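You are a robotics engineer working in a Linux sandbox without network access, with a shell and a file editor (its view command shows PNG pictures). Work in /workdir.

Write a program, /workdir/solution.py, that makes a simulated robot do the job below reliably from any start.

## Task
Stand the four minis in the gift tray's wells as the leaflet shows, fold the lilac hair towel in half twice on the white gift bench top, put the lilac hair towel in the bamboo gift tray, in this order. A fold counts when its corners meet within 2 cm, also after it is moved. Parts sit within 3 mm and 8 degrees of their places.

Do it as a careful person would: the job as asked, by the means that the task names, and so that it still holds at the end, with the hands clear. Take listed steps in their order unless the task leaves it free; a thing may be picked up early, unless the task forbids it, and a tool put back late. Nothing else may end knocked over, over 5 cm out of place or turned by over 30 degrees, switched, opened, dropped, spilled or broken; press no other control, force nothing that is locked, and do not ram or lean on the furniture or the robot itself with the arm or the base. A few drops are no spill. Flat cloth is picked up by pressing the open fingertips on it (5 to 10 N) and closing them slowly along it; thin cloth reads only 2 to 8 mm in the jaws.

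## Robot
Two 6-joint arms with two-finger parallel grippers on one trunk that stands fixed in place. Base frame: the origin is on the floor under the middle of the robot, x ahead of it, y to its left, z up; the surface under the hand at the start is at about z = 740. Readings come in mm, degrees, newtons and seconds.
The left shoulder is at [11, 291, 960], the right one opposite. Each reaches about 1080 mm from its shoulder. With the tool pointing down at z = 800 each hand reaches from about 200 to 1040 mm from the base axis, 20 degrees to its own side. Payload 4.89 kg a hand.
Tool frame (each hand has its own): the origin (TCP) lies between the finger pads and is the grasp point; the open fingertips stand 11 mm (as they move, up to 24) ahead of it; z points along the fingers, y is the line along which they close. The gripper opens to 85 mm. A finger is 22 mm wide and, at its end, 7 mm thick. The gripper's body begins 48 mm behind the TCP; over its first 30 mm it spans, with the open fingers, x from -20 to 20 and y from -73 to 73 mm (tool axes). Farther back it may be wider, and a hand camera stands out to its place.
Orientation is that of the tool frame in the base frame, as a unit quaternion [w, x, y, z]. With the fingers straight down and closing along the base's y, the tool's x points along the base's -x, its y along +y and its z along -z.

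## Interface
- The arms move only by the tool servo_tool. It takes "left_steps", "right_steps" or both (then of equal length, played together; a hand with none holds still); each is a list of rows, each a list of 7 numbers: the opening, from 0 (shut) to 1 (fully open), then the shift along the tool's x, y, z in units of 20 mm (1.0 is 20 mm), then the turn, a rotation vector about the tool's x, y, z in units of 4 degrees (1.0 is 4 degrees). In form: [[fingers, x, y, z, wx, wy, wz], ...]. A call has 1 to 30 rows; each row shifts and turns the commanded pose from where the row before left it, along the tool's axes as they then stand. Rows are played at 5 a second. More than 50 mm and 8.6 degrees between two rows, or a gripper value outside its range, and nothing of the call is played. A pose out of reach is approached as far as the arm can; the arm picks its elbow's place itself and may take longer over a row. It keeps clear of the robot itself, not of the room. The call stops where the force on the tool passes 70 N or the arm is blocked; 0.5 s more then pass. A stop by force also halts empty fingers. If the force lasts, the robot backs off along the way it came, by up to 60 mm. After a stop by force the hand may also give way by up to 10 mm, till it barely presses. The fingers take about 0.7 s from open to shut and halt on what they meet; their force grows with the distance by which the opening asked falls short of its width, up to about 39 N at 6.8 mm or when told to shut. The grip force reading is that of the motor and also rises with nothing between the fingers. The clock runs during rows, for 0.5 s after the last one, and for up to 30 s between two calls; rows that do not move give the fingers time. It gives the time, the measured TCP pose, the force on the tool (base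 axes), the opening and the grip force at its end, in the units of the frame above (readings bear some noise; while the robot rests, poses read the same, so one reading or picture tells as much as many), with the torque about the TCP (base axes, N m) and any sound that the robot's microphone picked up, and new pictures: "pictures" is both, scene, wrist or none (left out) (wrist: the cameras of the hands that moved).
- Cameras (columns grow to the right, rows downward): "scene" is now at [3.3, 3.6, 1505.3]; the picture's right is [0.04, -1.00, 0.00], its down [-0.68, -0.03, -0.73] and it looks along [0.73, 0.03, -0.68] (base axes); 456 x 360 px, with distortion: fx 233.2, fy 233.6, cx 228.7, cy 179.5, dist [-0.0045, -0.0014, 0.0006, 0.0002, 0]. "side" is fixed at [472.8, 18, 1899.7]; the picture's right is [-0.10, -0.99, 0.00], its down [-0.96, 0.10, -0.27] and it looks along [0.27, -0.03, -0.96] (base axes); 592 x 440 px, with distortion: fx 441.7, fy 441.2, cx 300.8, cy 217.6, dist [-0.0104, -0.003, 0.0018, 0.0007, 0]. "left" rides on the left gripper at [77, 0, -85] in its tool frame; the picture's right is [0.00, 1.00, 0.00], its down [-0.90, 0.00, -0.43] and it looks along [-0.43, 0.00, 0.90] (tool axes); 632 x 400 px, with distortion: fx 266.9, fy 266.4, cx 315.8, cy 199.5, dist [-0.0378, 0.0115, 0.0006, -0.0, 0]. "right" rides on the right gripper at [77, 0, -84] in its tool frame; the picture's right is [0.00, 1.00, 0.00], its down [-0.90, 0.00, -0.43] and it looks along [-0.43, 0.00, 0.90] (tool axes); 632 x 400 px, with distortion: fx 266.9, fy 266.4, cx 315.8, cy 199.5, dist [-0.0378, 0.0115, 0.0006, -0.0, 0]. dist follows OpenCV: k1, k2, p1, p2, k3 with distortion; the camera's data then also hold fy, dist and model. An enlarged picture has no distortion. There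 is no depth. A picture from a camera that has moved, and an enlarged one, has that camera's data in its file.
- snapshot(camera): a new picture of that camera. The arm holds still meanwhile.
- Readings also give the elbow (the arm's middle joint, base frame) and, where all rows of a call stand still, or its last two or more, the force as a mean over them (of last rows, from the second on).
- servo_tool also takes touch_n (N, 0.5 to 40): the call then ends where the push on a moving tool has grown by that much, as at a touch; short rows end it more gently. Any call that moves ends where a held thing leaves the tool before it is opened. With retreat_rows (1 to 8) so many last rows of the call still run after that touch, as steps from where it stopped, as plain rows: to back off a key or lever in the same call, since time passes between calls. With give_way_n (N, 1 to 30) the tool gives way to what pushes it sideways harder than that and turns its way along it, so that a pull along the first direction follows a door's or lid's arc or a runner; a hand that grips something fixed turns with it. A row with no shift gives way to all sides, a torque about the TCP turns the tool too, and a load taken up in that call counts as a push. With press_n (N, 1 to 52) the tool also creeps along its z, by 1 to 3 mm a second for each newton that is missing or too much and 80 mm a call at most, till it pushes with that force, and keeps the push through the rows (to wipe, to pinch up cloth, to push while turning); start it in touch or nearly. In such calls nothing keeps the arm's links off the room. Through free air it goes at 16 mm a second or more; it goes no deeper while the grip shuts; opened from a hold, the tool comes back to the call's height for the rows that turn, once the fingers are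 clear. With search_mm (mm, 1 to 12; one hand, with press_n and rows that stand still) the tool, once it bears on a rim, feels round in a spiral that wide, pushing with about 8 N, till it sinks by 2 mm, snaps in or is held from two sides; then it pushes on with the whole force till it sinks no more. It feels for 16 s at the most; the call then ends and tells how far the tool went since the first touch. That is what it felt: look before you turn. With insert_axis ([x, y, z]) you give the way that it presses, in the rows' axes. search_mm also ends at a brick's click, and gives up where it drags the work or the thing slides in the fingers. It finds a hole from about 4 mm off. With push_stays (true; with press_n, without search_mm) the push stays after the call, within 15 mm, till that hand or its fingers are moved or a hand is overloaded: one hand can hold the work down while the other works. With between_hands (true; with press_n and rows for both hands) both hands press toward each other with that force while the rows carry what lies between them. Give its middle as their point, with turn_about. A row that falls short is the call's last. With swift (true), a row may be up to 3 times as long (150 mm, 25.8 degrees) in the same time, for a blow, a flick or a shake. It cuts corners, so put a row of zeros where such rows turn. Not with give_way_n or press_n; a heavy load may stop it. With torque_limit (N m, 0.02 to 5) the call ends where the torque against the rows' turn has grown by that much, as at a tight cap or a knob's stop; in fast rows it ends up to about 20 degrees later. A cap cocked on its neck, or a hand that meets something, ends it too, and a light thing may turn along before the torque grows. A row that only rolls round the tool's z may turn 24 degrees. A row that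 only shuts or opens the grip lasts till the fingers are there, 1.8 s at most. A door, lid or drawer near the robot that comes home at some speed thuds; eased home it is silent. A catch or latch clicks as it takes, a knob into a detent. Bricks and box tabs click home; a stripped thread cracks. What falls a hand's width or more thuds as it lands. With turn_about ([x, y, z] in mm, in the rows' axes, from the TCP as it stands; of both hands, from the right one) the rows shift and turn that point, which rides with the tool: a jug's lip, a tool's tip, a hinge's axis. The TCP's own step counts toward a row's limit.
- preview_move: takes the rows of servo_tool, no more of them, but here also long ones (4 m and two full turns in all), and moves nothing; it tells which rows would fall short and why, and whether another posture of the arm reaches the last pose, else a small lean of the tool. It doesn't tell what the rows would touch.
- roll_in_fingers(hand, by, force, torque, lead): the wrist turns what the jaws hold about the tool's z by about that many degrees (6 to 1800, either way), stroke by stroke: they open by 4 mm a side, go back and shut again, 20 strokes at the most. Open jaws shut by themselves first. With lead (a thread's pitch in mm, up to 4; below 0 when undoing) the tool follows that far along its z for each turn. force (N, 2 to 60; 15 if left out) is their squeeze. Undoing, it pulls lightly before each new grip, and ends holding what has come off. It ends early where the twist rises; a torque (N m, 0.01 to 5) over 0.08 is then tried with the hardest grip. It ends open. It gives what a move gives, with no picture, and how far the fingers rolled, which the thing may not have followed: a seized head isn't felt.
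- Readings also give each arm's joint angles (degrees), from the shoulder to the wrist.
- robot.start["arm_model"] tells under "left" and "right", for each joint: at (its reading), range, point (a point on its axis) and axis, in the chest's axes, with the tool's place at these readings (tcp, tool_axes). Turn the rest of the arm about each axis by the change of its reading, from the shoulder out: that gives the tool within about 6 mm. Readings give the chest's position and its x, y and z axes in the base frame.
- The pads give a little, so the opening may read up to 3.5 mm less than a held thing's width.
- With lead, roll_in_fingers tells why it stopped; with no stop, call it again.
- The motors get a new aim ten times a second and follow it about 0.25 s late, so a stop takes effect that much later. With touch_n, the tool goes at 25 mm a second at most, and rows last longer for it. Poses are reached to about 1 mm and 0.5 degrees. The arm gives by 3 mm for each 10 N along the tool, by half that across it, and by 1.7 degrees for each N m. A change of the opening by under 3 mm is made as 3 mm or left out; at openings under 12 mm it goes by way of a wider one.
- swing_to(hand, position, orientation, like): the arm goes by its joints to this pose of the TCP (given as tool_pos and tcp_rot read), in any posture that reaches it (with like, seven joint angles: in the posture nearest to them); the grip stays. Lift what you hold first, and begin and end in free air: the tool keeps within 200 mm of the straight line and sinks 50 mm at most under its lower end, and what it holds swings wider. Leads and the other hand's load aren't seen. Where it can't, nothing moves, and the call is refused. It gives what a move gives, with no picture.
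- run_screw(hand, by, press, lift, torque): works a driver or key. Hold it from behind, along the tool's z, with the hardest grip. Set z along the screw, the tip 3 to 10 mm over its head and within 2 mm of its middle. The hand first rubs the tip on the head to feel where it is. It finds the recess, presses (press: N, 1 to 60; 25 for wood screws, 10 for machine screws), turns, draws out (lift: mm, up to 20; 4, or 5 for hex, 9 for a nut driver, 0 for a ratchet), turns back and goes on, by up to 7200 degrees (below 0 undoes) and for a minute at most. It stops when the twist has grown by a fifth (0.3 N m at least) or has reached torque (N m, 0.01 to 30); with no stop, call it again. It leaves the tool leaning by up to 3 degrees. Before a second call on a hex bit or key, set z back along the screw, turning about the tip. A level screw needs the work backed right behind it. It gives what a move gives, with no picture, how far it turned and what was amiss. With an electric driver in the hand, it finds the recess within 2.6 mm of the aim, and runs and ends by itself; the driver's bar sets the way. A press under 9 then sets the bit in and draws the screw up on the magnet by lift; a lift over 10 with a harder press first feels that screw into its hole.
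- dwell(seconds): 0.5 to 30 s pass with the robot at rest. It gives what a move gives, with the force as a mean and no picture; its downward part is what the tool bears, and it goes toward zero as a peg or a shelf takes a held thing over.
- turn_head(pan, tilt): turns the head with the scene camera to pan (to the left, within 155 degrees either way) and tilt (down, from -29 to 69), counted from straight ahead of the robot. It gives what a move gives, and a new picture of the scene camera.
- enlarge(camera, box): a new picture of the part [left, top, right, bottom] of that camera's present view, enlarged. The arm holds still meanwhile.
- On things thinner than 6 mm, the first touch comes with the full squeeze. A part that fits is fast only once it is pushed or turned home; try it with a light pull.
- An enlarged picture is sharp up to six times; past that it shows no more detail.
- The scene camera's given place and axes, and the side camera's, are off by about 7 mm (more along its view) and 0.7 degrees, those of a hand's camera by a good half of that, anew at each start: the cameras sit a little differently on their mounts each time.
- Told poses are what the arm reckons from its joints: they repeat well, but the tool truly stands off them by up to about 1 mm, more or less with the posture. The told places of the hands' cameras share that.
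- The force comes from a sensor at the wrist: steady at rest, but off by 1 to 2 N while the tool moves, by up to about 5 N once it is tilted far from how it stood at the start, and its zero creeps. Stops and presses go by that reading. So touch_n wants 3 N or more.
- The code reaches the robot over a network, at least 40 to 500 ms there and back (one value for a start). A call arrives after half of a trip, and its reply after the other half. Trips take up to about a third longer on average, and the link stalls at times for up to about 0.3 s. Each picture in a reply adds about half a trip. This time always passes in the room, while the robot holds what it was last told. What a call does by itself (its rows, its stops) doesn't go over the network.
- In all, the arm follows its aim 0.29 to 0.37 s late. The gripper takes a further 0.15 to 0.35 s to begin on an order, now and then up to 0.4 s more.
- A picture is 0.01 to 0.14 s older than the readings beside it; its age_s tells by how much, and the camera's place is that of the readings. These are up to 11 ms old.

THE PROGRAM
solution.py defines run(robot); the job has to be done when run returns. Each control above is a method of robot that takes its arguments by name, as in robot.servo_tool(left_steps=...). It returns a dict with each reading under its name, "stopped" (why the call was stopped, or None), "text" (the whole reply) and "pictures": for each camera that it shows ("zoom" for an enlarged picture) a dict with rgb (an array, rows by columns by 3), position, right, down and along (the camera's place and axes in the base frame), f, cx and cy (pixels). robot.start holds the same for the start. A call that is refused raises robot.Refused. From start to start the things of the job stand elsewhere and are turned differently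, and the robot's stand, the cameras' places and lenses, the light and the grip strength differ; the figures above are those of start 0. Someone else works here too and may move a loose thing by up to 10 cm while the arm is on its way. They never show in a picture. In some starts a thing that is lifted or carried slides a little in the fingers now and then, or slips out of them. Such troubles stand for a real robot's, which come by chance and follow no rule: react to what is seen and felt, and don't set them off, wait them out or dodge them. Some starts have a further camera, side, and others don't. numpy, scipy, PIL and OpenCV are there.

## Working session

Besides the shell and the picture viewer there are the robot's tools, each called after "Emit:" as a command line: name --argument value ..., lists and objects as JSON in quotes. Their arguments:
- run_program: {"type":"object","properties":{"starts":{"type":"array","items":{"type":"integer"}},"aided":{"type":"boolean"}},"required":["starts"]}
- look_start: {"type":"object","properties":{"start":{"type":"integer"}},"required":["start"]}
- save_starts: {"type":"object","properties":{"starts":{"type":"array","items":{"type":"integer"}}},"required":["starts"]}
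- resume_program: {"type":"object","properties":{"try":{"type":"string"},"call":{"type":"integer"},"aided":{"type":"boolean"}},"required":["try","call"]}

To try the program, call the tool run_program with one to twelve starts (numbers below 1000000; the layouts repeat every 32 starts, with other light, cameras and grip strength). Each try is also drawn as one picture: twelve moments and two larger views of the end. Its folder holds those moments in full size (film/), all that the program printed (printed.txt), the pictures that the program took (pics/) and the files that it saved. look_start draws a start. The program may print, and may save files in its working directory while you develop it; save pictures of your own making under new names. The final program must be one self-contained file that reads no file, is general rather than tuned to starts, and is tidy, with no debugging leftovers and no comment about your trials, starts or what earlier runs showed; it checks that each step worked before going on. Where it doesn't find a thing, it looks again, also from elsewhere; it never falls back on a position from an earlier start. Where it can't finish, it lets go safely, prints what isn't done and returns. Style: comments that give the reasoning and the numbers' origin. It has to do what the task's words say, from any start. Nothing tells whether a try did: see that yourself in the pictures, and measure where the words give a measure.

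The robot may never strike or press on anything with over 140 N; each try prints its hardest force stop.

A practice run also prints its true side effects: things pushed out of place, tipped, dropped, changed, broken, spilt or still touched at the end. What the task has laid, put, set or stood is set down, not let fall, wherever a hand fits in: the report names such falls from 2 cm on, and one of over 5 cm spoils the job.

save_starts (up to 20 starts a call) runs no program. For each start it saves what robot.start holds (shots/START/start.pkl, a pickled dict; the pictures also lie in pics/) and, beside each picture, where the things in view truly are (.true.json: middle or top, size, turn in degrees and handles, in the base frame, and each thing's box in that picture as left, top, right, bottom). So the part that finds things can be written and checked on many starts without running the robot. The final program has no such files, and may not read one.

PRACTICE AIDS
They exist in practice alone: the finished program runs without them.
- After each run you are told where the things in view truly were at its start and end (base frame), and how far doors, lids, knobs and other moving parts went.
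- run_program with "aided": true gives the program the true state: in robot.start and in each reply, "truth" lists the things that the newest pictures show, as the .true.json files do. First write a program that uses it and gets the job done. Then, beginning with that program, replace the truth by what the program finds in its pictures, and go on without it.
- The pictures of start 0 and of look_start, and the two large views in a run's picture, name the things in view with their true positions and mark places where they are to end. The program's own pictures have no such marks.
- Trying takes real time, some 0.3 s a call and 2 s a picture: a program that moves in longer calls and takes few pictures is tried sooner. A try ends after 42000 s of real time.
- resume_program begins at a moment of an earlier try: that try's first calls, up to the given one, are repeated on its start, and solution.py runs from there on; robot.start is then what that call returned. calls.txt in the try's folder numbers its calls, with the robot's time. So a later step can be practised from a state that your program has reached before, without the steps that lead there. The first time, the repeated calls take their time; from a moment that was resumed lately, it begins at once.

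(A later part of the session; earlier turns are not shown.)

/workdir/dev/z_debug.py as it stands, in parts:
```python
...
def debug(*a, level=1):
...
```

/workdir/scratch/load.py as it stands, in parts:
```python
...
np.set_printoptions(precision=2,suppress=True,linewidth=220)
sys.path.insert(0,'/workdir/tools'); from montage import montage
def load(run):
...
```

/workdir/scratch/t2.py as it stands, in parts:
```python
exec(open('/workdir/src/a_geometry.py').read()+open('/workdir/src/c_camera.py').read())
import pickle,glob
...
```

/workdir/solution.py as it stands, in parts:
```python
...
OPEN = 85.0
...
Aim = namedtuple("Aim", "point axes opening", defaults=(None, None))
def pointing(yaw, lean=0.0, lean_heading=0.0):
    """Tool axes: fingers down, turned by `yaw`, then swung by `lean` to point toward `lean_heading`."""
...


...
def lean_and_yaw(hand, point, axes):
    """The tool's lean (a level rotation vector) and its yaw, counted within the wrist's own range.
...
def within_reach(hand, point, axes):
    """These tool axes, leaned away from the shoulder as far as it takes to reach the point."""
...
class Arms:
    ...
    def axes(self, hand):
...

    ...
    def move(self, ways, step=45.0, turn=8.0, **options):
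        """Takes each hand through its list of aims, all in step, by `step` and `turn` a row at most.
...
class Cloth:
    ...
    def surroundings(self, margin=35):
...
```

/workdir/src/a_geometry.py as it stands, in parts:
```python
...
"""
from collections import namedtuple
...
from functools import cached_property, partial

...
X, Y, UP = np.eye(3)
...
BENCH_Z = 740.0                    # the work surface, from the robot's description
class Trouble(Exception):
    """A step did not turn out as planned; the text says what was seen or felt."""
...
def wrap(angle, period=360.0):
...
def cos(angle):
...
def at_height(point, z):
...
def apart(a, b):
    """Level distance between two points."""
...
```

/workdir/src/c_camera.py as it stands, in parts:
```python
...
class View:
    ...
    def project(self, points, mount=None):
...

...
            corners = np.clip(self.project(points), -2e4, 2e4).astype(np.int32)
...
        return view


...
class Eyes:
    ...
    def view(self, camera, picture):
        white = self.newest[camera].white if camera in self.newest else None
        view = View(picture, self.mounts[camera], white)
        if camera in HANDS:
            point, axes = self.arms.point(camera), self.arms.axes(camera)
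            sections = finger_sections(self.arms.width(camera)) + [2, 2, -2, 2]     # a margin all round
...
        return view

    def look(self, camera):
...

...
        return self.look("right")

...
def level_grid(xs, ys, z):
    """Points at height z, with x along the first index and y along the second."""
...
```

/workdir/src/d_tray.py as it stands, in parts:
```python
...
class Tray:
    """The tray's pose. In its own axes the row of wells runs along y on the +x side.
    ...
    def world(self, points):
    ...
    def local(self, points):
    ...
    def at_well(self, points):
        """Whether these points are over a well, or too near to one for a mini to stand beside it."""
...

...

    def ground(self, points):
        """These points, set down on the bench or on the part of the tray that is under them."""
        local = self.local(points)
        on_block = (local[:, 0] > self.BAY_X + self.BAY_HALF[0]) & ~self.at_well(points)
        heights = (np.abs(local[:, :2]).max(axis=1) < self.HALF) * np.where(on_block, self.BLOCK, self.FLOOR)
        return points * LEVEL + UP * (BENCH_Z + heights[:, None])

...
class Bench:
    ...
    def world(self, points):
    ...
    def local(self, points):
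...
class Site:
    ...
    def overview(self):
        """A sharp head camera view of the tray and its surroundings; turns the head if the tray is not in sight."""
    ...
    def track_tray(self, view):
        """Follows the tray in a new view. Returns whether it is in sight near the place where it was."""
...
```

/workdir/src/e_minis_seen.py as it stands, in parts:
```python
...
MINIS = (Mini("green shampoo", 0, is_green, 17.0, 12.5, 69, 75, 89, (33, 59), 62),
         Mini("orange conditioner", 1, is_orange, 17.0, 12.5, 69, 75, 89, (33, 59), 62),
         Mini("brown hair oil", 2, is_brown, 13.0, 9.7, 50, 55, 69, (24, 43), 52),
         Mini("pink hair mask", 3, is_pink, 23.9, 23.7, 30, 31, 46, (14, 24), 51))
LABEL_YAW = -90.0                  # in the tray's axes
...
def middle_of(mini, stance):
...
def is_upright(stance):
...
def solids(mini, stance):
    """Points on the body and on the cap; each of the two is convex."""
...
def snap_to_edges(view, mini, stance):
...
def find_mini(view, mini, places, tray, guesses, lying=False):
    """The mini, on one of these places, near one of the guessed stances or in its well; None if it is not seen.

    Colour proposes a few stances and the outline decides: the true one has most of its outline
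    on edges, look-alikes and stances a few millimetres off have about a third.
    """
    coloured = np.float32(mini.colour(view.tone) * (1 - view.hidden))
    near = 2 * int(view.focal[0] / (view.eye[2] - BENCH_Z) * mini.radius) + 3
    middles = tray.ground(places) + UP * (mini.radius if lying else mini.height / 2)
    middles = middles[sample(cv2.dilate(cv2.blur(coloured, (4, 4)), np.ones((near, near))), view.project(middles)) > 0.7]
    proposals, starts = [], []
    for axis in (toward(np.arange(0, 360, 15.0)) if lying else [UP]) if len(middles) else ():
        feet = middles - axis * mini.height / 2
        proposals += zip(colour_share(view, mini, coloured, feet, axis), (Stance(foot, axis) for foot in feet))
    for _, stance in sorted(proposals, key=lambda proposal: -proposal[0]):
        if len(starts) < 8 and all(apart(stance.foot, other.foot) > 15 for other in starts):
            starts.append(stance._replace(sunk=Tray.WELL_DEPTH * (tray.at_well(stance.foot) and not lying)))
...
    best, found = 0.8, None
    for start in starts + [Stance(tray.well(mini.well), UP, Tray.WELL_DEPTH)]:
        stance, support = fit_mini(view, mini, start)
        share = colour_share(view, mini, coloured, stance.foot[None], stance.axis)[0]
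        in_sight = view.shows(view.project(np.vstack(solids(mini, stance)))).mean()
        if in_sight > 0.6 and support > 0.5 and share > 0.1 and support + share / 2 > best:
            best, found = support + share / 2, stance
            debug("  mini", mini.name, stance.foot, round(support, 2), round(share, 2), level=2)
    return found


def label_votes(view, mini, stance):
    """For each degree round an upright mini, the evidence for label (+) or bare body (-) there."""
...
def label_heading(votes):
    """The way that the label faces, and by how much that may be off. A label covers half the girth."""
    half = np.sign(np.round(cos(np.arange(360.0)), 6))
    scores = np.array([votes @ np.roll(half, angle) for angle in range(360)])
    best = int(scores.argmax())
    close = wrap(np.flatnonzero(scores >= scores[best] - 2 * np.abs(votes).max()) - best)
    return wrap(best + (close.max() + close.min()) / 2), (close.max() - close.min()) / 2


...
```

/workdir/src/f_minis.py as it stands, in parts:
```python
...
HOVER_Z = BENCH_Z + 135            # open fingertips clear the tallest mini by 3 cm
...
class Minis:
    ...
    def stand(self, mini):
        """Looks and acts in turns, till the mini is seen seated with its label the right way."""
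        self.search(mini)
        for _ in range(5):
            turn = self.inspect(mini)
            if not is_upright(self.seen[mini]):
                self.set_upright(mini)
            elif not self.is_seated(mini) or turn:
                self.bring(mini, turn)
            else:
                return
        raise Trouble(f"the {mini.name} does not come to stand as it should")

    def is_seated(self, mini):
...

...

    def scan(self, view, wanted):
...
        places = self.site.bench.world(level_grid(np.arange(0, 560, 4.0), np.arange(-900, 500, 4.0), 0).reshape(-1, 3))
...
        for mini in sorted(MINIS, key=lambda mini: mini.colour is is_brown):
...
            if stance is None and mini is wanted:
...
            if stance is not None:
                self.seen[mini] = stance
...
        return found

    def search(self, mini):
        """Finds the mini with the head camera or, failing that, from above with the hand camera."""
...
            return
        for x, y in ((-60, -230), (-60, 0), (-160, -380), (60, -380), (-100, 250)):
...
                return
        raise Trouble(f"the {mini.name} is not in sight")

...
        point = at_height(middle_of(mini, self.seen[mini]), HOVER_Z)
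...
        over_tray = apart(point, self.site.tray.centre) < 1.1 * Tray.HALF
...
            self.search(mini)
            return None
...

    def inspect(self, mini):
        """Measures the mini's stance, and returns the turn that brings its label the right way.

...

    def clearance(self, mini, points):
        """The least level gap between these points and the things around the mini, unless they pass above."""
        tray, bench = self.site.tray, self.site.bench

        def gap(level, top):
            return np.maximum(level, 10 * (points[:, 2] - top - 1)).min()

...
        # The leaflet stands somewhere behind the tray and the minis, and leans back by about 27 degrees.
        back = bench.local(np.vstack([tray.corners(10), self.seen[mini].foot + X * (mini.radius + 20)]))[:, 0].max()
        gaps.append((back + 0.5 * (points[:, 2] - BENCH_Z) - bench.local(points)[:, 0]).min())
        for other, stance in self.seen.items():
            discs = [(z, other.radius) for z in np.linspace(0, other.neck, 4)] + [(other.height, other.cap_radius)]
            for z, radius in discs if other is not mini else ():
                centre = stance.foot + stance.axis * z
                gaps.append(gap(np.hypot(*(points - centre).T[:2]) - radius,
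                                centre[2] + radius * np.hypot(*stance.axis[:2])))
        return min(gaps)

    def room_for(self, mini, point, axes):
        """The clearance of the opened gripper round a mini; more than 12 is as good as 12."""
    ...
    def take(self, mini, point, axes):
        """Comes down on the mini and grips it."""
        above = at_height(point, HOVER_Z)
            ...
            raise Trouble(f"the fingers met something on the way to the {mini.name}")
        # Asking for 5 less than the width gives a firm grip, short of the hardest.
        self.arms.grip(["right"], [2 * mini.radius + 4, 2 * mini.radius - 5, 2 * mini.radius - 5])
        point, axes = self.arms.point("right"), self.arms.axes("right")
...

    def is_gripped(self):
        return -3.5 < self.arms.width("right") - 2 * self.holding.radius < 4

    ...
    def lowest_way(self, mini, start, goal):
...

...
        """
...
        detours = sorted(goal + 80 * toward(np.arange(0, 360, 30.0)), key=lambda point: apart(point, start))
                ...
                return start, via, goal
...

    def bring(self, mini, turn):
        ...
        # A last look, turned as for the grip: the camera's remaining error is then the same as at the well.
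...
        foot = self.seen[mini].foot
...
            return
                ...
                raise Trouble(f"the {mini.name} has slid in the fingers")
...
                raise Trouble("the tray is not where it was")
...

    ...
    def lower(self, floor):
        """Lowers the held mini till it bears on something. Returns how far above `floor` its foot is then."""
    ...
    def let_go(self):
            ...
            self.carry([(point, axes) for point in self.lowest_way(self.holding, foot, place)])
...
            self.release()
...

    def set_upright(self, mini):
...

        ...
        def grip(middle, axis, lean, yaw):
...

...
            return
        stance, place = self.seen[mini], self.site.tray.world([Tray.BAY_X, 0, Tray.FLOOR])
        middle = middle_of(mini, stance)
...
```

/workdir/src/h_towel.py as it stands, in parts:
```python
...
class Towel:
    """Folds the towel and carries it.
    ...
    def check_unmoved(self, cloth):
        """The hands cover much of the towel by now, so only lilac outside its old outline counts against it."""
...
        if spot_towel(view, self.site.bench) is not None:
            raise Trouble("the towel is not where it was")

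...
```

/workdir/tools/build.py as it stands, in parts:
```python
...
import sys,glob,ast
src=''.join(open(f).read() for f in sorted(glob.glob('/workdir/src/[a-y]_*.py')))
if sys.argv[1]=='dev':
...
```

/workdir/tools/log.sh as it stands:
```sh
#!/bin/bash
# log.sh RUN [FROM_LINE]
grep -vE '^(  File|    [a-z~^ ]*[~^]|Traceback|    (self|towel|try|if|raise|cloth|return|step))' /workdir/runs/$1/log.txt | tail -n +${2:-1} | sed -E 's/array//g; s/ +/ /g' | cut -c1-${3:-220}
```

```bash
cd /workdir && python3 - <<'EOF'
import sys; sys.path.insert(0,'/workdir/tools'); from sub import sub
c='c_camera.py'; e='e_minis_seen.py'; f='f_minis.py'
sub('a_geometry.py','from collections import namedtuple\n','from collections import namedtuple\nfrom copy import copy\n')
sub(c,'''    def hide(self, points):
        """Marks the convex body with these corners as standing in the way."""
        corners = np.clip(self.project(points), -2e4, 2e4).astype(np.int32)
        cv2.fillConvexPoly(self.hidden, cv2.convexHull(corners), 1.0)
''','''    def without(self, bodies):
        """This view with these convex bodies, each given by points, marked as hidden."""
        view = copy(self)
        view.hidden = self.hidden.copy()
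        for points in bodies:
            corners = np.clip(self.project(points), -2e4, 2e4).astype(np.int32)
            cv2.fillConvexPoly(view.hidden, cv2.convexHull(corners), 1.0)
        return view
''')
sub(c,'''            for side in (-1, 1):
                for pair in zip(sections, sections[1:]):
                    corners = [(x, side * y, z) for z, half, *ys in pair for x in (-half, half) for y in ys]
                    view.hide(point + np.array(corners) @ axes.T)
''','''            links = [[(x, side * y, z) for z, half, *ys in pair for x in (-half, half) for y in ys]
                     for pair in zip(sections, sections[1:]) for side in (-1, 1)]
            view = view.without(point + np.array(links) @ axes.T)
''')
sub(c,'''    def look_down(self, point, yaw):
        """The right hand camera's view with the open hand at that point."""
        self.arms.move({"right": [Aim(point, within_reach("right", point, pointing(yaw)), OPEN)]})''','''    def look_down(self, point, yaw, lean=0.0):
        """The right hand camera's view with the open hand at that point. The camera looks toward `yaw`."""
        self.arms.move({"right": [Aim(point, within_reach("right", point, pointing(yaw, lean, yaw)), OPEN)]})''')
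sub(e,'''    starts = [snap_to_edges(view, mini, start) for start in starts + guesses]
''','''    starts += guesses + [snap_to_edges(view, mini, start) for start in starts + guesses]
''')
sub(e,'len(starts) < 10','len(starts) < 8')
s=open('/workdir/src/'+f).read()
a=s.index('    def mask(self'); b=s.index('    def clearance(')
s=s[:a]+'''    def bodies(self, but=None):
        return [solid for mini, stance in self.seen.items() if mini is not but for solid in solids(mini, stance)]

    def scan(self, view, wanted):
        """Notes all minis that the view shows, and returns whether the wanted one is among them."""
        tray, found = self.site.tray, False
        places = self.site.bench.world(level_grid(np.arange(0, 560, 4.0), np.arange(-900, 500, 4.0), 0).reshape(-1, 3))
        # The brown bottle comes last, when the other bottles' brown caps can be left out.
        for mini in sorted(MINIS, key=lambda mini: mini.colour is is_brown):
            part = view.without(self.bodies(but=mini)) if mini.colour is is_brown else view
            stance = find_mini(part, mini, places, tray, [self.seen[mini]] if mini in self.seen else [])
            if stance is None and mini is wanted:
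                stance = find_mini(part, mini, places, tray, [], lying=True)
            if stance is not None:
                self.seen[mini] = stance
                found |= mini is wanted
                debug("seen", mini.name, np.round(stance.foot, 1), "" if is_upright(stance) else stance.axis, level=2 - (mini is wanted))
        return found

    def search(self, mini):
        """Finds the mini with the head camera or, failing that, from above with the hand camera."""
        if self.scan(self.site.overview(), mini):
            return
        for x, y in ((-60, -230), (-60, 0), (-160, -380), (60, -380), (-100, 250)):
            if self.scan(self.eyes.look_down(self.site.tray.centre + [x, y, 230], 0), mini):
                return
        raise Trouble(f"the {mini.name} is not in sight")

    def hover(self, mini, yaw, lean=0.0):
        """A view with the hand right above the mini, which gives its place within a millimetre; None if it has gone."""
        point = at_height(middle_of(mini, self.seen[mini]), HOVER_Z)
        view = self.eyes.look_down(point, yaw, lean)
        over_tray = apart(point, self.site.tray.centre) < 1.1 * Tray.HALF
        if over_tray and not self.site.track_tray(view.without(self.bodies())) or not self.scan(view, mini):
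            self.search(mini)
            return None
        return view if apart(point, middle_of(mini, self.seen[mini])) < 15 else None

    def inspect(self, mini):
        """Measures the mini's stance, and returns the turn that brings its label the right way.

        Only the label's two ends tell its heading, so the hand looks from side after side till it
        has seen one. It leans to see more of the label. On a seated mini the ends face across the
        row, and the one toward the tray's compartment is not hidden by the wall.
        """
        foot, votes = self.seen[mini].foot, np.zeros(360)
        first = self.site.tray.yaw if self.site.tray.at_well(foot) else -45
        label, doubt = 0.0, 180.0
        for wish in (first, first + 90, first - 60, first + 45):
            point = at_height(middle_of(mini, self.seen[mini]), HOVER_Z)
            yaws = [yaw for yaw in range(-180, 180, 15) if self.room_for(mini, point, pointing(yaw, 30, yaw)) > 4]
            view = self.hover(mini, max(yaws, key=lambda yaw: cos(yaw - wish), default=0), 30)
            if not is_upright(self.seen[mini]):
                return 0.0
            if apart(foot, self.seen[mini].foot) > 12:
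                foot, votes = self.seen[mini].foot, np.zeros(360)
            if view is not None:
                votes += label_votes(view.without(self.bodies(but=mini)), mini, self.seen[mini])
            label, doubt = label_heading(votes)
            debug("label", label, doubt)
            if doubt <= 3:
                break
        if doubt > 30:
            raise Trouble(f"the label of the {mini.name} cannot be made out")
        turn = wrap(self.site.tray.yaw + LABEL_YAW - label)
        return 0.0 if self.is_seated(mini) and abs(turn) < 4 + doubt else turn

'''+s[b:]
open('/workdir/src/'+f,'w').write(s)
sub(f,'''or abs(turn) > 4:     # half of the 8 degrees allowed''','''or turn:''')
sub(f,'''        gaps = [gap(np.abs(tray.local(points)[:, :2]).max(axis=1) - Tray.HALF, BENCH_Z + Tray.RIM)]
''','''        outside = np.abs(tray.local(points)[:, :2]).max(axis=1) - Tray.HALF
        gaps = [gap(np.maximum(outside, tray.depth_in_bay(points)), BENCH_Z + Tray.RIM)]
''')
sub('d_tray.py','''    def ground(self''','''    def depth_in_bay(self, points):
        """How far inside the compartment's walls these points lie; negative outside."""
        return (self.BAY_HALF - np.abs(self.local(points)[:, :2] - [self.BAY_X, 0])).min(axis=1)

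    def ground(self''')
sub(f,'''        """Points for the foot: just above the rim and round the other minis, or over them if need be."""
        start, goal = (at_height(point, BENCH_Z + Tray.RIM + 12) for point in (start, goal))''','''        """Points for the foot: round the other minis, or over them if need be.

        It clears the rim by the pads' length, so that a mini that sags in the fingers does not catch on it.
        """
        start, goal = (at_height(point, BENCH_Z + Tray.RIM + 22) for point in (start, goal))''')
sub(f,'return start + UP * 70, goal + UP * 70, goal','return start + UP * 58, goal + UP * 58, goal')
sub(f,'''        self.hover(mini, lean_and_yaw("right", planned, take_axes)[2])
        foot = self.seen[mini].foot
        if np.linalg.norm(foot - planned) > 5:''','''        view = self.hover(mini, lean_and_yaw("right", planned, take_axes)[2])
        foot = self.seen[mini].foot
        if view is None or np.linalg.norm(foot - planned) > 6:''')
sub(f,'''            self.mask(view)
            if not self.site.track_tray(view):''','''            if not self.site.track_tray(view.without(self.bodies())):''')
sub(f,'self.lower(BENCH_Z)','self.lower(BENCH_Z - 15)')
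sub(f,'''        stance, place = self.seen[mini], self.site''','''        if self.hover(mini, 0) is None or is_upright(self.seen[mini]):
            return
        stance, place = self.seen[mini], self.site''')
sub(e,'''    close = wrap(np.flatnonzero(scores >= scores[best] - 2 * np.abs(votes).max()) - best)''','''    close = wrap(np.flatnonzero(scores >= scores[best] - 2 * np.abs(votes).max()) - best)''')
sub('h_towel.py','''        view = self.eyes.look("scene")
        view.hide(self.site.bench.world(cloth.surroundings(10)))
''','''        view = self.eyes.look("scene").without([self.site.bench.world(cloth.surroundings(10))])
''')
sub('y_run.py','for _ in range(3):','for _ in range(5):')
EOF
cat > dev/only_minis.py <<'EOF'


def _stop(self, folds): raise RuntimeError('minis only')
Towel.fold_to = _stop
EOF
sed -i 's/print(traceback.format_exc()\[-300:\])/print(traceback.format_exc()[-90:])/' dev/z_debug.py
python3 tools/build.py dev dev/only_minis.py; grep -n "\.hide(\|\.mask(" src/*.py; python3 -m pyflakes solution.py 2>&1 | head -3
```

```text
1639 lines
python3.13: No module named pyflakes
```

Emit:
resume_program --try "021_start327" --call 56 --aided true

```text
start 327: the program ran to its end; ended at 591 s after 198 calls; force stops 0; side effects: none; picture: runs/022_start327/film.png
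truly, at the start (base frame, mm): bamboo gift tray middle [790.0, -183.0, 756.0], turned -91.0 degrees; green mini shampoo bottle middle [658.0, -434.0, 784.0], turned 149.0 degrees; orange mini conditioner bottle middle [906.0, -366.0, 784.0], turned 152.0 degrees; brown mini hair oil bottle middle [955.0, -451.0, 774.0], turned 136.0 degrees; pink mini hair mask jar middle [885.0, -470.0, 763.0], turned 60.0 degrees; lilac hair towel middle [810.0, 273.0, 743.0], its own corners [[627.0, 86.0, 743.0], [914.0, 31.0, 743.0], [996.0, 462.0, 743.0], [702.0, 515.0, 745.0]], 99% lying open; white gift bench top top [910.0, 50.0, 740.0], turned -90.0 degrees; bamboo gift tray top [791.0, -152.0, 746.0], turned -91.0 degrees
truly, at the end (base frame, mm): bamboo gift tray middle [793.0, -171.0, 756.0], turned -89.0 degrees; green mini shampoo bottle middle [887.0, -267.0, 790.0], turned -88.0 degrees; orange mini conditioner bottle middle [827.0, -268.0, 790.0], turned -89.0 degrees; brown mini hair oil bottle middle [768.0, -269.0, 780.0], turned -90.0 degrees; pink mini hair mask jar middle [707.0, -270.0, 769.0], turned -88.0 degrees; lilac hair towel middle [810.0, 273.0, 743.0], its own corners [[627.0, 86.0, 743.0], [914.0, 31.0, 743.0], [996.0, 462.0, 743.0], [702.0, 515.0, 745.0]], 99% lying open; white gift bench top top [910.0, 50.0, 740.0], turned -90.0 degrees; bamboo gift tray top [793.0, -139.0, 746.0], turned -89.0 degrees; gift set leaflet middle [1091.0, -306.0, 873.0], turned -92.0 degrees
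Trouble: stopped in row 6 (right hand): the held thing left the tool; the commanded pose is now the measured one.
Trouble: stopped in row 5 (right hand): the held thing left the tool; the commanded pose is now the measured one.
Trouble: stopped in row 5 (right hand): the held thing left the tool; the commanded pose is now the measured one.
Trouble: the green shampoo has slid in the fingers.
y')
                            ^^^^^^^^^^^^^^^^^^^^^^^^^^^^^^^^
RuntimeError: minis only
```

```bash
cd /workdir && tools/log.sh 022_start327 1 100 | grep -vE 'settle|tray|calib' | sed -E 's/ t[0-9]+\]/]/; s/(green|orange|brown|pink) [a-z ]+\[/\1 [/; s/([0-9]\.[0-9])[0-9]+/\1/g; s/seen //' | head -48 | tr '\n' ' '; echo; tools/log.sh 022_start327 | grep label | tail -9 | tr '\n' ' '
```

```text
[c14 p9] green [ 743.1 -182.5 763. ] [0.9 0.5 0. ] [c16 p10] green [ 742. -182.7 763. ] [0.9 0.5 0. ] [c18 p11] green [ 742.1 -182.5 763. ] [0.9 0.5 0. ] [c18 p11] set upright 0 0 60 [c22 p11] TROUBLE stopped in row 6 (right hand): the held thing left the tool; the commanded po [c26 p13] green [ 743.5 -184.6 763. ] [ 0.9 0.5 -0. ] [c28 p14] green [ 742.5 -184.7 763. ] [ 0.9 0.5 -0. ] [c30 p15] green [ 742.5 -184.6 763. ] [ 0.9 0.5 -0. ] [c30 p15] set upright 0 0 60 [c34 p15] TROUBLE stopped in row 5 (right hand): the held thing left the tool; the commanded po [c38 p17] green [ 743.6 -183.8 763. ] [0.9 0.5 0. ] [c40 p18] green [ 742.6 -183.9 763. ] [0.9 0.5 0. ] [c42 p19] green [ 742.6 -183.6 763. ] [0.9 0.5 0. ] [c42 p19] set upright 0 0 75 [c47 p19] lowered [-84.1 85.4 17.1] [-0.2, 0.2, 0.3] [c51 p20] green [ 806.4 -181.8 763.1] [-0.2 1. -0. ] [c53 p21] green [ 806.7 -181.3 763.1] [-0.2 1. -0. ] [c53 p21] set upright 60 0 0 [c58 p21] lowered [-95.2 128.5 0.9] [-1.0, 0.3, -0.3] [c62 p22] green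 [ 792.4 -138.8 746.9]  [c62 p22] label -86.5 3.5 [c64 p23] green [ 791.7 -138.8 746.9]  [c64 p23] label -87.5 2.5 [c64 p23] plan -91.6 -0.0 0 30 [c66 p24] green [ 792.3 -137.9 746. ]  [c71 p25] TROUBLE stopped in row 5 (right hand): the held thing left the tool; the commanded po [c75 p27] green [ 800.6 -142.4 746. ]  [c77 p28] green [ 798.5 -142.7 746. ]  [c77 p28] label -90.5 2.5 [c77 p28] plan -88.6 -0.0 0 30 [c79 p29] green [ 797.9 -142.2 746. ]  [c85 p31] slide [ 1 -5] 0.4 0.0 [c85 p31] TROUBLE the green shampoo has slid in the fingers [c87 p31] lowered [-95.1 128.9 3.8] [0.1, 0.3, 0.6] [c93 p33] green [ 794.2 -138.5 746. ]  [c95 p34] green [ 792.6 -139. 746. ]  [c95 p34] label 144.0 32.0 [c97 p35] green [ 791.9 -138.6 746. ]  [c97 p35] label 161.0 16.0 [c99 p36] green [ 792.4 -139.3 746. ]  [c99 p36] label 176.0 2.0 [c99 p36] plan 4.7 0.0 0 32 [c101 p37] green [ 792.1 -138.4 746. ]  [c107 p39] slide [0 0] 0.8 0.3 [c112 p39] lowered [-0.2 -0. 0.1] [-0.2, 0.4, 0.3] [c116 p40] green [ 887.8 -267.4 746. ]  [c116 p40] label -179.5 1.5 [c120 p42] orange [ 907.6 -366.4 740. ]  
[c116 p40 t410] label -179.5 1.5 [c122 p43 t424] label 62.0 1.0 [c140 p47 t461] label -178.0 1.0 [c146 p50 t475] label 47.0 1.0 [c164 p54 t511] label -173.0 1.0 [c175 p56 t536] label -179.5 1.5 [c181 p59 t551] label -42.0 33.0 [c183 p60 t557] label -30.5 1.5 [c198 p64 t591] label -177.5 1.5 
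```

```bash
cd /workdir && python3 - <<'EOF'
import sys; sys.path.insert(0,'/workdir/tools'); from sub import sub
f='f_minis.py'
sub(f,'''        # Asking for 5 less than the width gives a firm grip, short of the hardest.
        self.arms.grip(["right"], [2 * mini.radius + 4, 2 * mini.radius - 5, 2 * mini.radius - 5])''','''        # The minis are rigid and smooth. Asking for 9 less than the width gives the full grip.
        self.arms.grip(["right"], 2 * mini.radius + np.array([4, -3, -9, -9]))''')
sub(f,'-3.5 < self','-5 < self')
EOF
python3 tools/build.py dev
```

```text
1635 lines
```

Emit:
run_program --starts '[327,80,401,205,66]' --aided true

```text
start 327: the program ran to its end; ended at 587 s after 276 calls; force stops 0; side effects: none; picture: runs/023_start327/film.png
truly, at the start (base frame, mm): bamboo gift tray middle [790.0, -183.0, 756.0], turned -91.0 degrees; green mini shampoo bottle middle [658.0, -434.0, 784.0], turned 149.0 degrees; orange mini conditioner bottle middle [906.0, -366.0, 784.0], turned 152.0 degrees; brown mini hair oil bottle middle [955.0, -451.0, 774.0], turned 136.0 degrees; pink mini hair mask jar middle [885.0, -470.0, 763.0], turned 60.0 degrees; lilac hair towel middle [810.0, 273.0, 743.0], its own corners [[627.0, 86.0, 743.0], [914.0, 31.0, 743.0], [996.0, 462.0, 743.0], [702.0, 515.0, 745.0]], 99% lying open; white gift bench top top [910.0, 50.0, 740.0], turned -90.0 degrees; bamboo gift tray top [791.0, -152.0, 746.0], turned -91.0 degrees
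truly, at the end (base frame, mm): bamboo gift tray middle [790.0, -183.0, 756.0], turned -91.0 degrees; green mini shampoo bottle middle [882.0, -282.0, 790.0], turned -93.0 degrees; orange mini conditioner bottle middle [821.0, -282.0, 790.0], turned -90.0 degrees; brown mini hair oil bottle middle [764.0, -281.0, 780.0], turned -89.0 degrees; pink mini hair mask jar middle [702.0, -280.0, 769.0], turned -91.0 degrees; lilac hair towel middle [790.0, -147.0, 759.0], its own corners [[680.0, -80.0, 761.0], [683.0, -81.0, 768.0], [687.0, -79.0, 749.0], [680.0, -85.0, 755.0]], 26% lying open; white gift bench top top [910.0, 50.0, 740.0], turned -90.0 degrees; bamboo gift tray top [791.0, -152.0, 746.0], turned -91.0 degrees
Trouble: stopped in row 20 (right hand): the held thing left the tool; the commanded pose is now the measured one.
Trouble: the brown hair oil has slid in the fingers.
Done.

start 80: the program ran to its end; ended at 1151 s after 473 calls; force stops 0; side effects: none; picture: runs/023_start80/film.png
truly, at the start (base frame, mm): bamboo gift tray middle [809.0, -225.0, 756.0], turned 90.0 degrees; green mini shampoo bottle middle [828.0, -513.0, 784.0], turned -34.0 degrees; orange mini conditioner bottle middle [693.0, -501.0, 784.0], turned 90.0 degrees; brown mini hair oil bottle middle [957.0, -425.0, 774.0], turned 5.0 degrees; pink mini hair mask jar middle [814.0, -429.0, 763.0], turned 78.0 degrees; lilac hair towel middle [859.0, 237.0, 743.0], its own corners [[689.0, 38.0, 743.0], [978.0, 3.0, 743.0], [1033.0, 438.0, 743.0], [736.0, 472.0, 745.0]], 99% lying open; white gift bench top top [960.0, 0.0, 740.0], turned -90.0 degrees; bamboo gift tray top [809.0, -257.0, 746.0], turned 90.0 degrees
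truly, at the end (base frame, mm): bamboo gift tray middle [808.0, -223.0, 756.0], turned 90.0 degrees; green mini shampoo bottle middle [716.0, -124.0, 790.0], turned 93.0 degrees; orange mini conditioner bottle middle [776.0, -125.0, 790.0], turned 85.0 degrees; brown mini hair oil bottle middle [957.0, -425.0, 774.0], turned 5.0 degrees; pink mini hair mask jar middle [814.0, -429.0, 763.0], turned 78.0 degrees; lilac hair towel middle [859.0, 237.0, 743.0], its own corners [[689.0, 38.0, 743.0], [978.0, 3.0, 743.0], [1033.0, 438.0, 743.0], [736.0, 472.0, 745.0]], 99% lying open; white gift bench top top [960.0, 0.0, 740.0], turned -90.0 degrees; bamboo gift tray top [808.0, -255.0, 746.0], turned 90.0 degrees
Trouble: the label of the green shampoo cannot be made out.
Trouble: the orange conditioner does not come to stand as it should.
Trouble: the orange conditioner does not come to stand as it should.
Trouble: the orange conditioner does not come to stand as it should.
Trouble: the orange conditioner does not come to stand as it should.
Trouble: the orange conditioner does not come to stand as it should.
Not done: stand the orange conditioner in its well; stand the brown hair oil in its well; stand the pink hair mask in its well; fold the towel once; fold it again; lay it in the tray.

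start 401: the program ran to its end; ended at 537 s after 266 calls; force stops 0; side effects: none; picture: runs/023_start401/film.png
truly, at the start (base frame, mm): bamboo gift tray middle [838.0, -131.0, 756.0], turned -94.0 degrees; green mini shampoo bottle middle [945.0, -368.0, 784.0], turned -128.0 degrees; orange mini conditioner bottle middle [907.0, -446.0, 784.0], turned 100.0 degrees; brown mini hair oil bottle middle [693.0, -397.0, 774.0], turned -34.0 degrees; pink mini hair mask jar middle [851.0, -336.0, 763.0], turned 172.0 degrees; lilac hair towel middle [818.0, 293.0, 743.0], its own corners [[626.0, 115.0, 743.0], [909.0, 46.0, 743.0], [1014.0, 472.0, 743.0], [723.0, 540.0, 745.0]], 99% lying open; white gift bench top top [910.0, 100.0, 740.0], turned -90.0 degrees; bamboo gift tray top [840.0, -99.0, 746.0], turned -94.0 degrees
truly, at the end (base frame, mm): bamboo gift tray middle [838.0, -131.0, 756.0], turned -94.0 degrees; green mini shampoo bottle middle [923.0, -235.0, 790.0], turned -95.0 degrees; orange mini conditioner bottle middle [862.0, -230.0, 790.0], turned -96.0 degrees; brown mini hair oil bottle middle [805.0, -227.0, 780.0], turned -94.0 degrees; pink mini hair mask jar middle [742.0, -221.0, 769.0], turned -96.0 degrees; lilac hair towel middle [846.0, -91.0, 759.0], its own corners [[738.0, -20.0, 760.0], [742.0, -21.0, 769.0], [748.0, -20.0, 749.0], [740.0, -23.0, 755.0]], 26% lying open; white gift bench top top [910.0, 100.0, 740.0], turned -90.0 degrees; bamboo gift tray top [840.0, -99.0, 746.0], turned -94.0 degrees
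Done.

start 205: the program ran to its end; ended at 402 s after 202 calls; force stops 0; side effects: none; picture: runs/023_start205/film.png
truly, at the start (base frame, mm): bamboo gift tray middle [771.0, -119.0, 756.0], turned -95.0 degrees; green mini shampoo bottle middle [834.0, -462.0, 784.0], turned -9.0 degrees; orange mini conditioner bottle middle [899.0, -328.0, 784.0], turned 165.0 degrees; brown mini hair oil bottle middle [704.0, -365.0, 774.0], turned 76.0 degrees; pink mini hair mask jar middle [830.0, -371.0, 763.0], turned 115.0 degrees; lilac hair towel middle [890.0, 277.0, 743.0], its own corners [[708.0, 89.0, 743.0], [995.0, 35.0, 743.0], [1076.0, 466.0, 743.0], [782.0, 519.0, 745.0]], 99% lying open; white gift bench top top [910.0, 100.0, 740.0], turned -90.0 degrees; bamboo gift tray top [773.0, -87.0, 746.0], turned -95.0 degrees
truly, at the end (base frame, mm): bamboo gift tray middle [771.0, -119.0, 756.0], turned -95.0 degrees; green mini shampoo bottle middle [855.0, -224.0, 790.0], turned -95.0 degrees; orange mini conditioner bottle middle [793.0, -219.0, 790.0], turned -96.0 degrees; brown mini hair oil bottle middle [736.0, -214.0, 780.0], turned -95.0 degrees; pink mini hair mask jar middle [674.0, -208.0, 769.0], turned -93.0 degrees; lilac hair towel middle [791.0, 229.0, 746.0], its own corners [[577.0, 157.0, 740.0], [576.0, 160.0, 727.0], [1009.0, 159.0, 743.0], [1010.0, 159.0, 750.0]], 51% lying open; white gift bench top top [910.0, 100.0, 740.0], turned -90.0 degrees; bamboo gift tray top [773.0, -87.0, 746.0], turned -95.0 degrees
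Trouble: the pink hair mask is not in the fingers.
Trouble: stopped in row 1 (left hand): the held thing left the tool; the commanded pose is now the measured one.
Trouble: the right hand fell short of [523. 173. 890.].
Trouble: the right hand fell short of [534. 178. 890.].
Trouble: the right hand fell short of [535. 179. 890.].
Trouble: the right hand fell short of [535. 179. 890.].
Trouble: the right hand fell short of [535. 179. 890.].
Trouble: the right hand fell short of [535. 179. 890.].
Trouble: the right hand fell short of [535. 179. 890.].
Trouble: the right hand fell short of [535. 179. 890.].
Trouble: the right hand fell short of [535. 179. 890.].
Trouble: the right hand fell short of [535. 179. 890.].
Trouble: the right hand fell short of [535. 179. 890.].
Not done: fold it again; lay it in the tray.

start 66: the program ran to its end; ended at 691 s after 304 calls; force stops 0; side effects: none; picture: runs/023_start66/film.png
truly, at the start (base frame, mm): bamboo gift tray middle [880.0, -323.0, 756.0], turned -179.0 degrees; green mini shampoo bottle middle [825.0, -618.0, 784.0], turned 72.0 degrees; orange mini conditioner bottle middle [754.0, -571.0, 784.0], turned -126.0 degrees; brown mini hair oil bottle middle [934.0, -571.0, 774.0], turned 179.0 degrees; pink mini hair mask jar middle [860.0, -541.0, 763.0], turned 100.0 degrees; lilac hair towel middle [880.0, 70.0, 743.0], its own corners [[698.0, -118.0, 743.0], [985.0, -171.0, 743.0], [1065.0, 260.0, 743.0], [771.0, 312.0, 745.0]], 99% lying open; white gift bench top top [960.0, -100.0, 740.0], turned -90.0 degrees; bamboo gift tray top [912.0, -322.0, 746.0], turned -179.0 degrees
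truly, at the end (base frame, mm): bamboo gift tray middle [880.0, -323.0, 756.0], turned -179.0 degrees; green mini shampoo bottle middle [784.0, -417.0, 790.0], turned 179.0 degrees; orange mini conditioner bottle middle [782.0, -356.0, 790.0], turned -179.0 degrees; brown mini hair oil bottle middle [782.0, -298.0, 780.0], turned 176.0 degrees; pink mini hair mask jar middle [781.0, -237.0, 769.0], turned -178.0 degrees; lilac hair towel middle [923.0, -330.0, 758.0], its own corners [[985.0, -222.0, 761.0], [979.0, -225.0, 770.0], [987.0, -220.0, 749.0], [986.0, -217.0, 756.0]], 25% lying open; white gift bench top top [960.0, -100.0, 740.0], turned -90.0 degrees; bamboo gift tray top [912.0, -322.0, 746.0], turned -179.0 degrees
Trouble: the label of the pink hair mask cannot be made out.
Trouble: the towel lies rumpled or askew: its sides are up to 27 mm off.
Trouble: the towel lies rumpled or askew: its sides are up to 27 mm off.
Done.
```

```bash
cd /workdir; ls; ls src dev tools scratch; wc -l src/*.py; ls runs 2>/dev/null | tail -20
```

```text
dev
pics
runs
scratch
shots
solution.py
src
start0
tools
dev:
base.py
c1.py
e1.py
e2.py
e3.py
e4.py
e5.py
e6.py
e7.py
e8.py
only_minis.py
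only_towel.py
vis0.py
z_debug.py

scratch:
D.pkl
R.pkl
cal.pkl
cols.pkl
common.py
load.py
m.png
m2.png
t1.py
t10.py
t11.py
t12.py
t13.py
t14.py
t2.py
t3.py
t4.py
t5.py
t6.py
t7.py
t8.py
t9.py

src:
a_geometry.py
b_arms.py
c_camera.py
d_tray.py
e_minis_seen.py
f_minis.py
g_towel_seen.py
h_towel.py
y_run.py

tools:
build.py
log.sh
montage.py
sub.py
   65 src/a_geometry.py
  181 src/b_arms.py
  232 src/c_camera.py
  244 src/d_tray.py
  203 src/e_minis_seen.py
  297 src/f_minis.py
   86 src/g_towel_seen.py
  258 src/h_towel.py
   37 src/y_run.py
 1603 total
018_start3212
018_start80
019_start14
020_start137
020_start14
020_start2
021_start137
021_start205
021_start3212
021_start327
021_start401
021_start515
021_start66
021_start80
022_start327
023_start205
023_start327
023_start401
023_start66
023_start80
```

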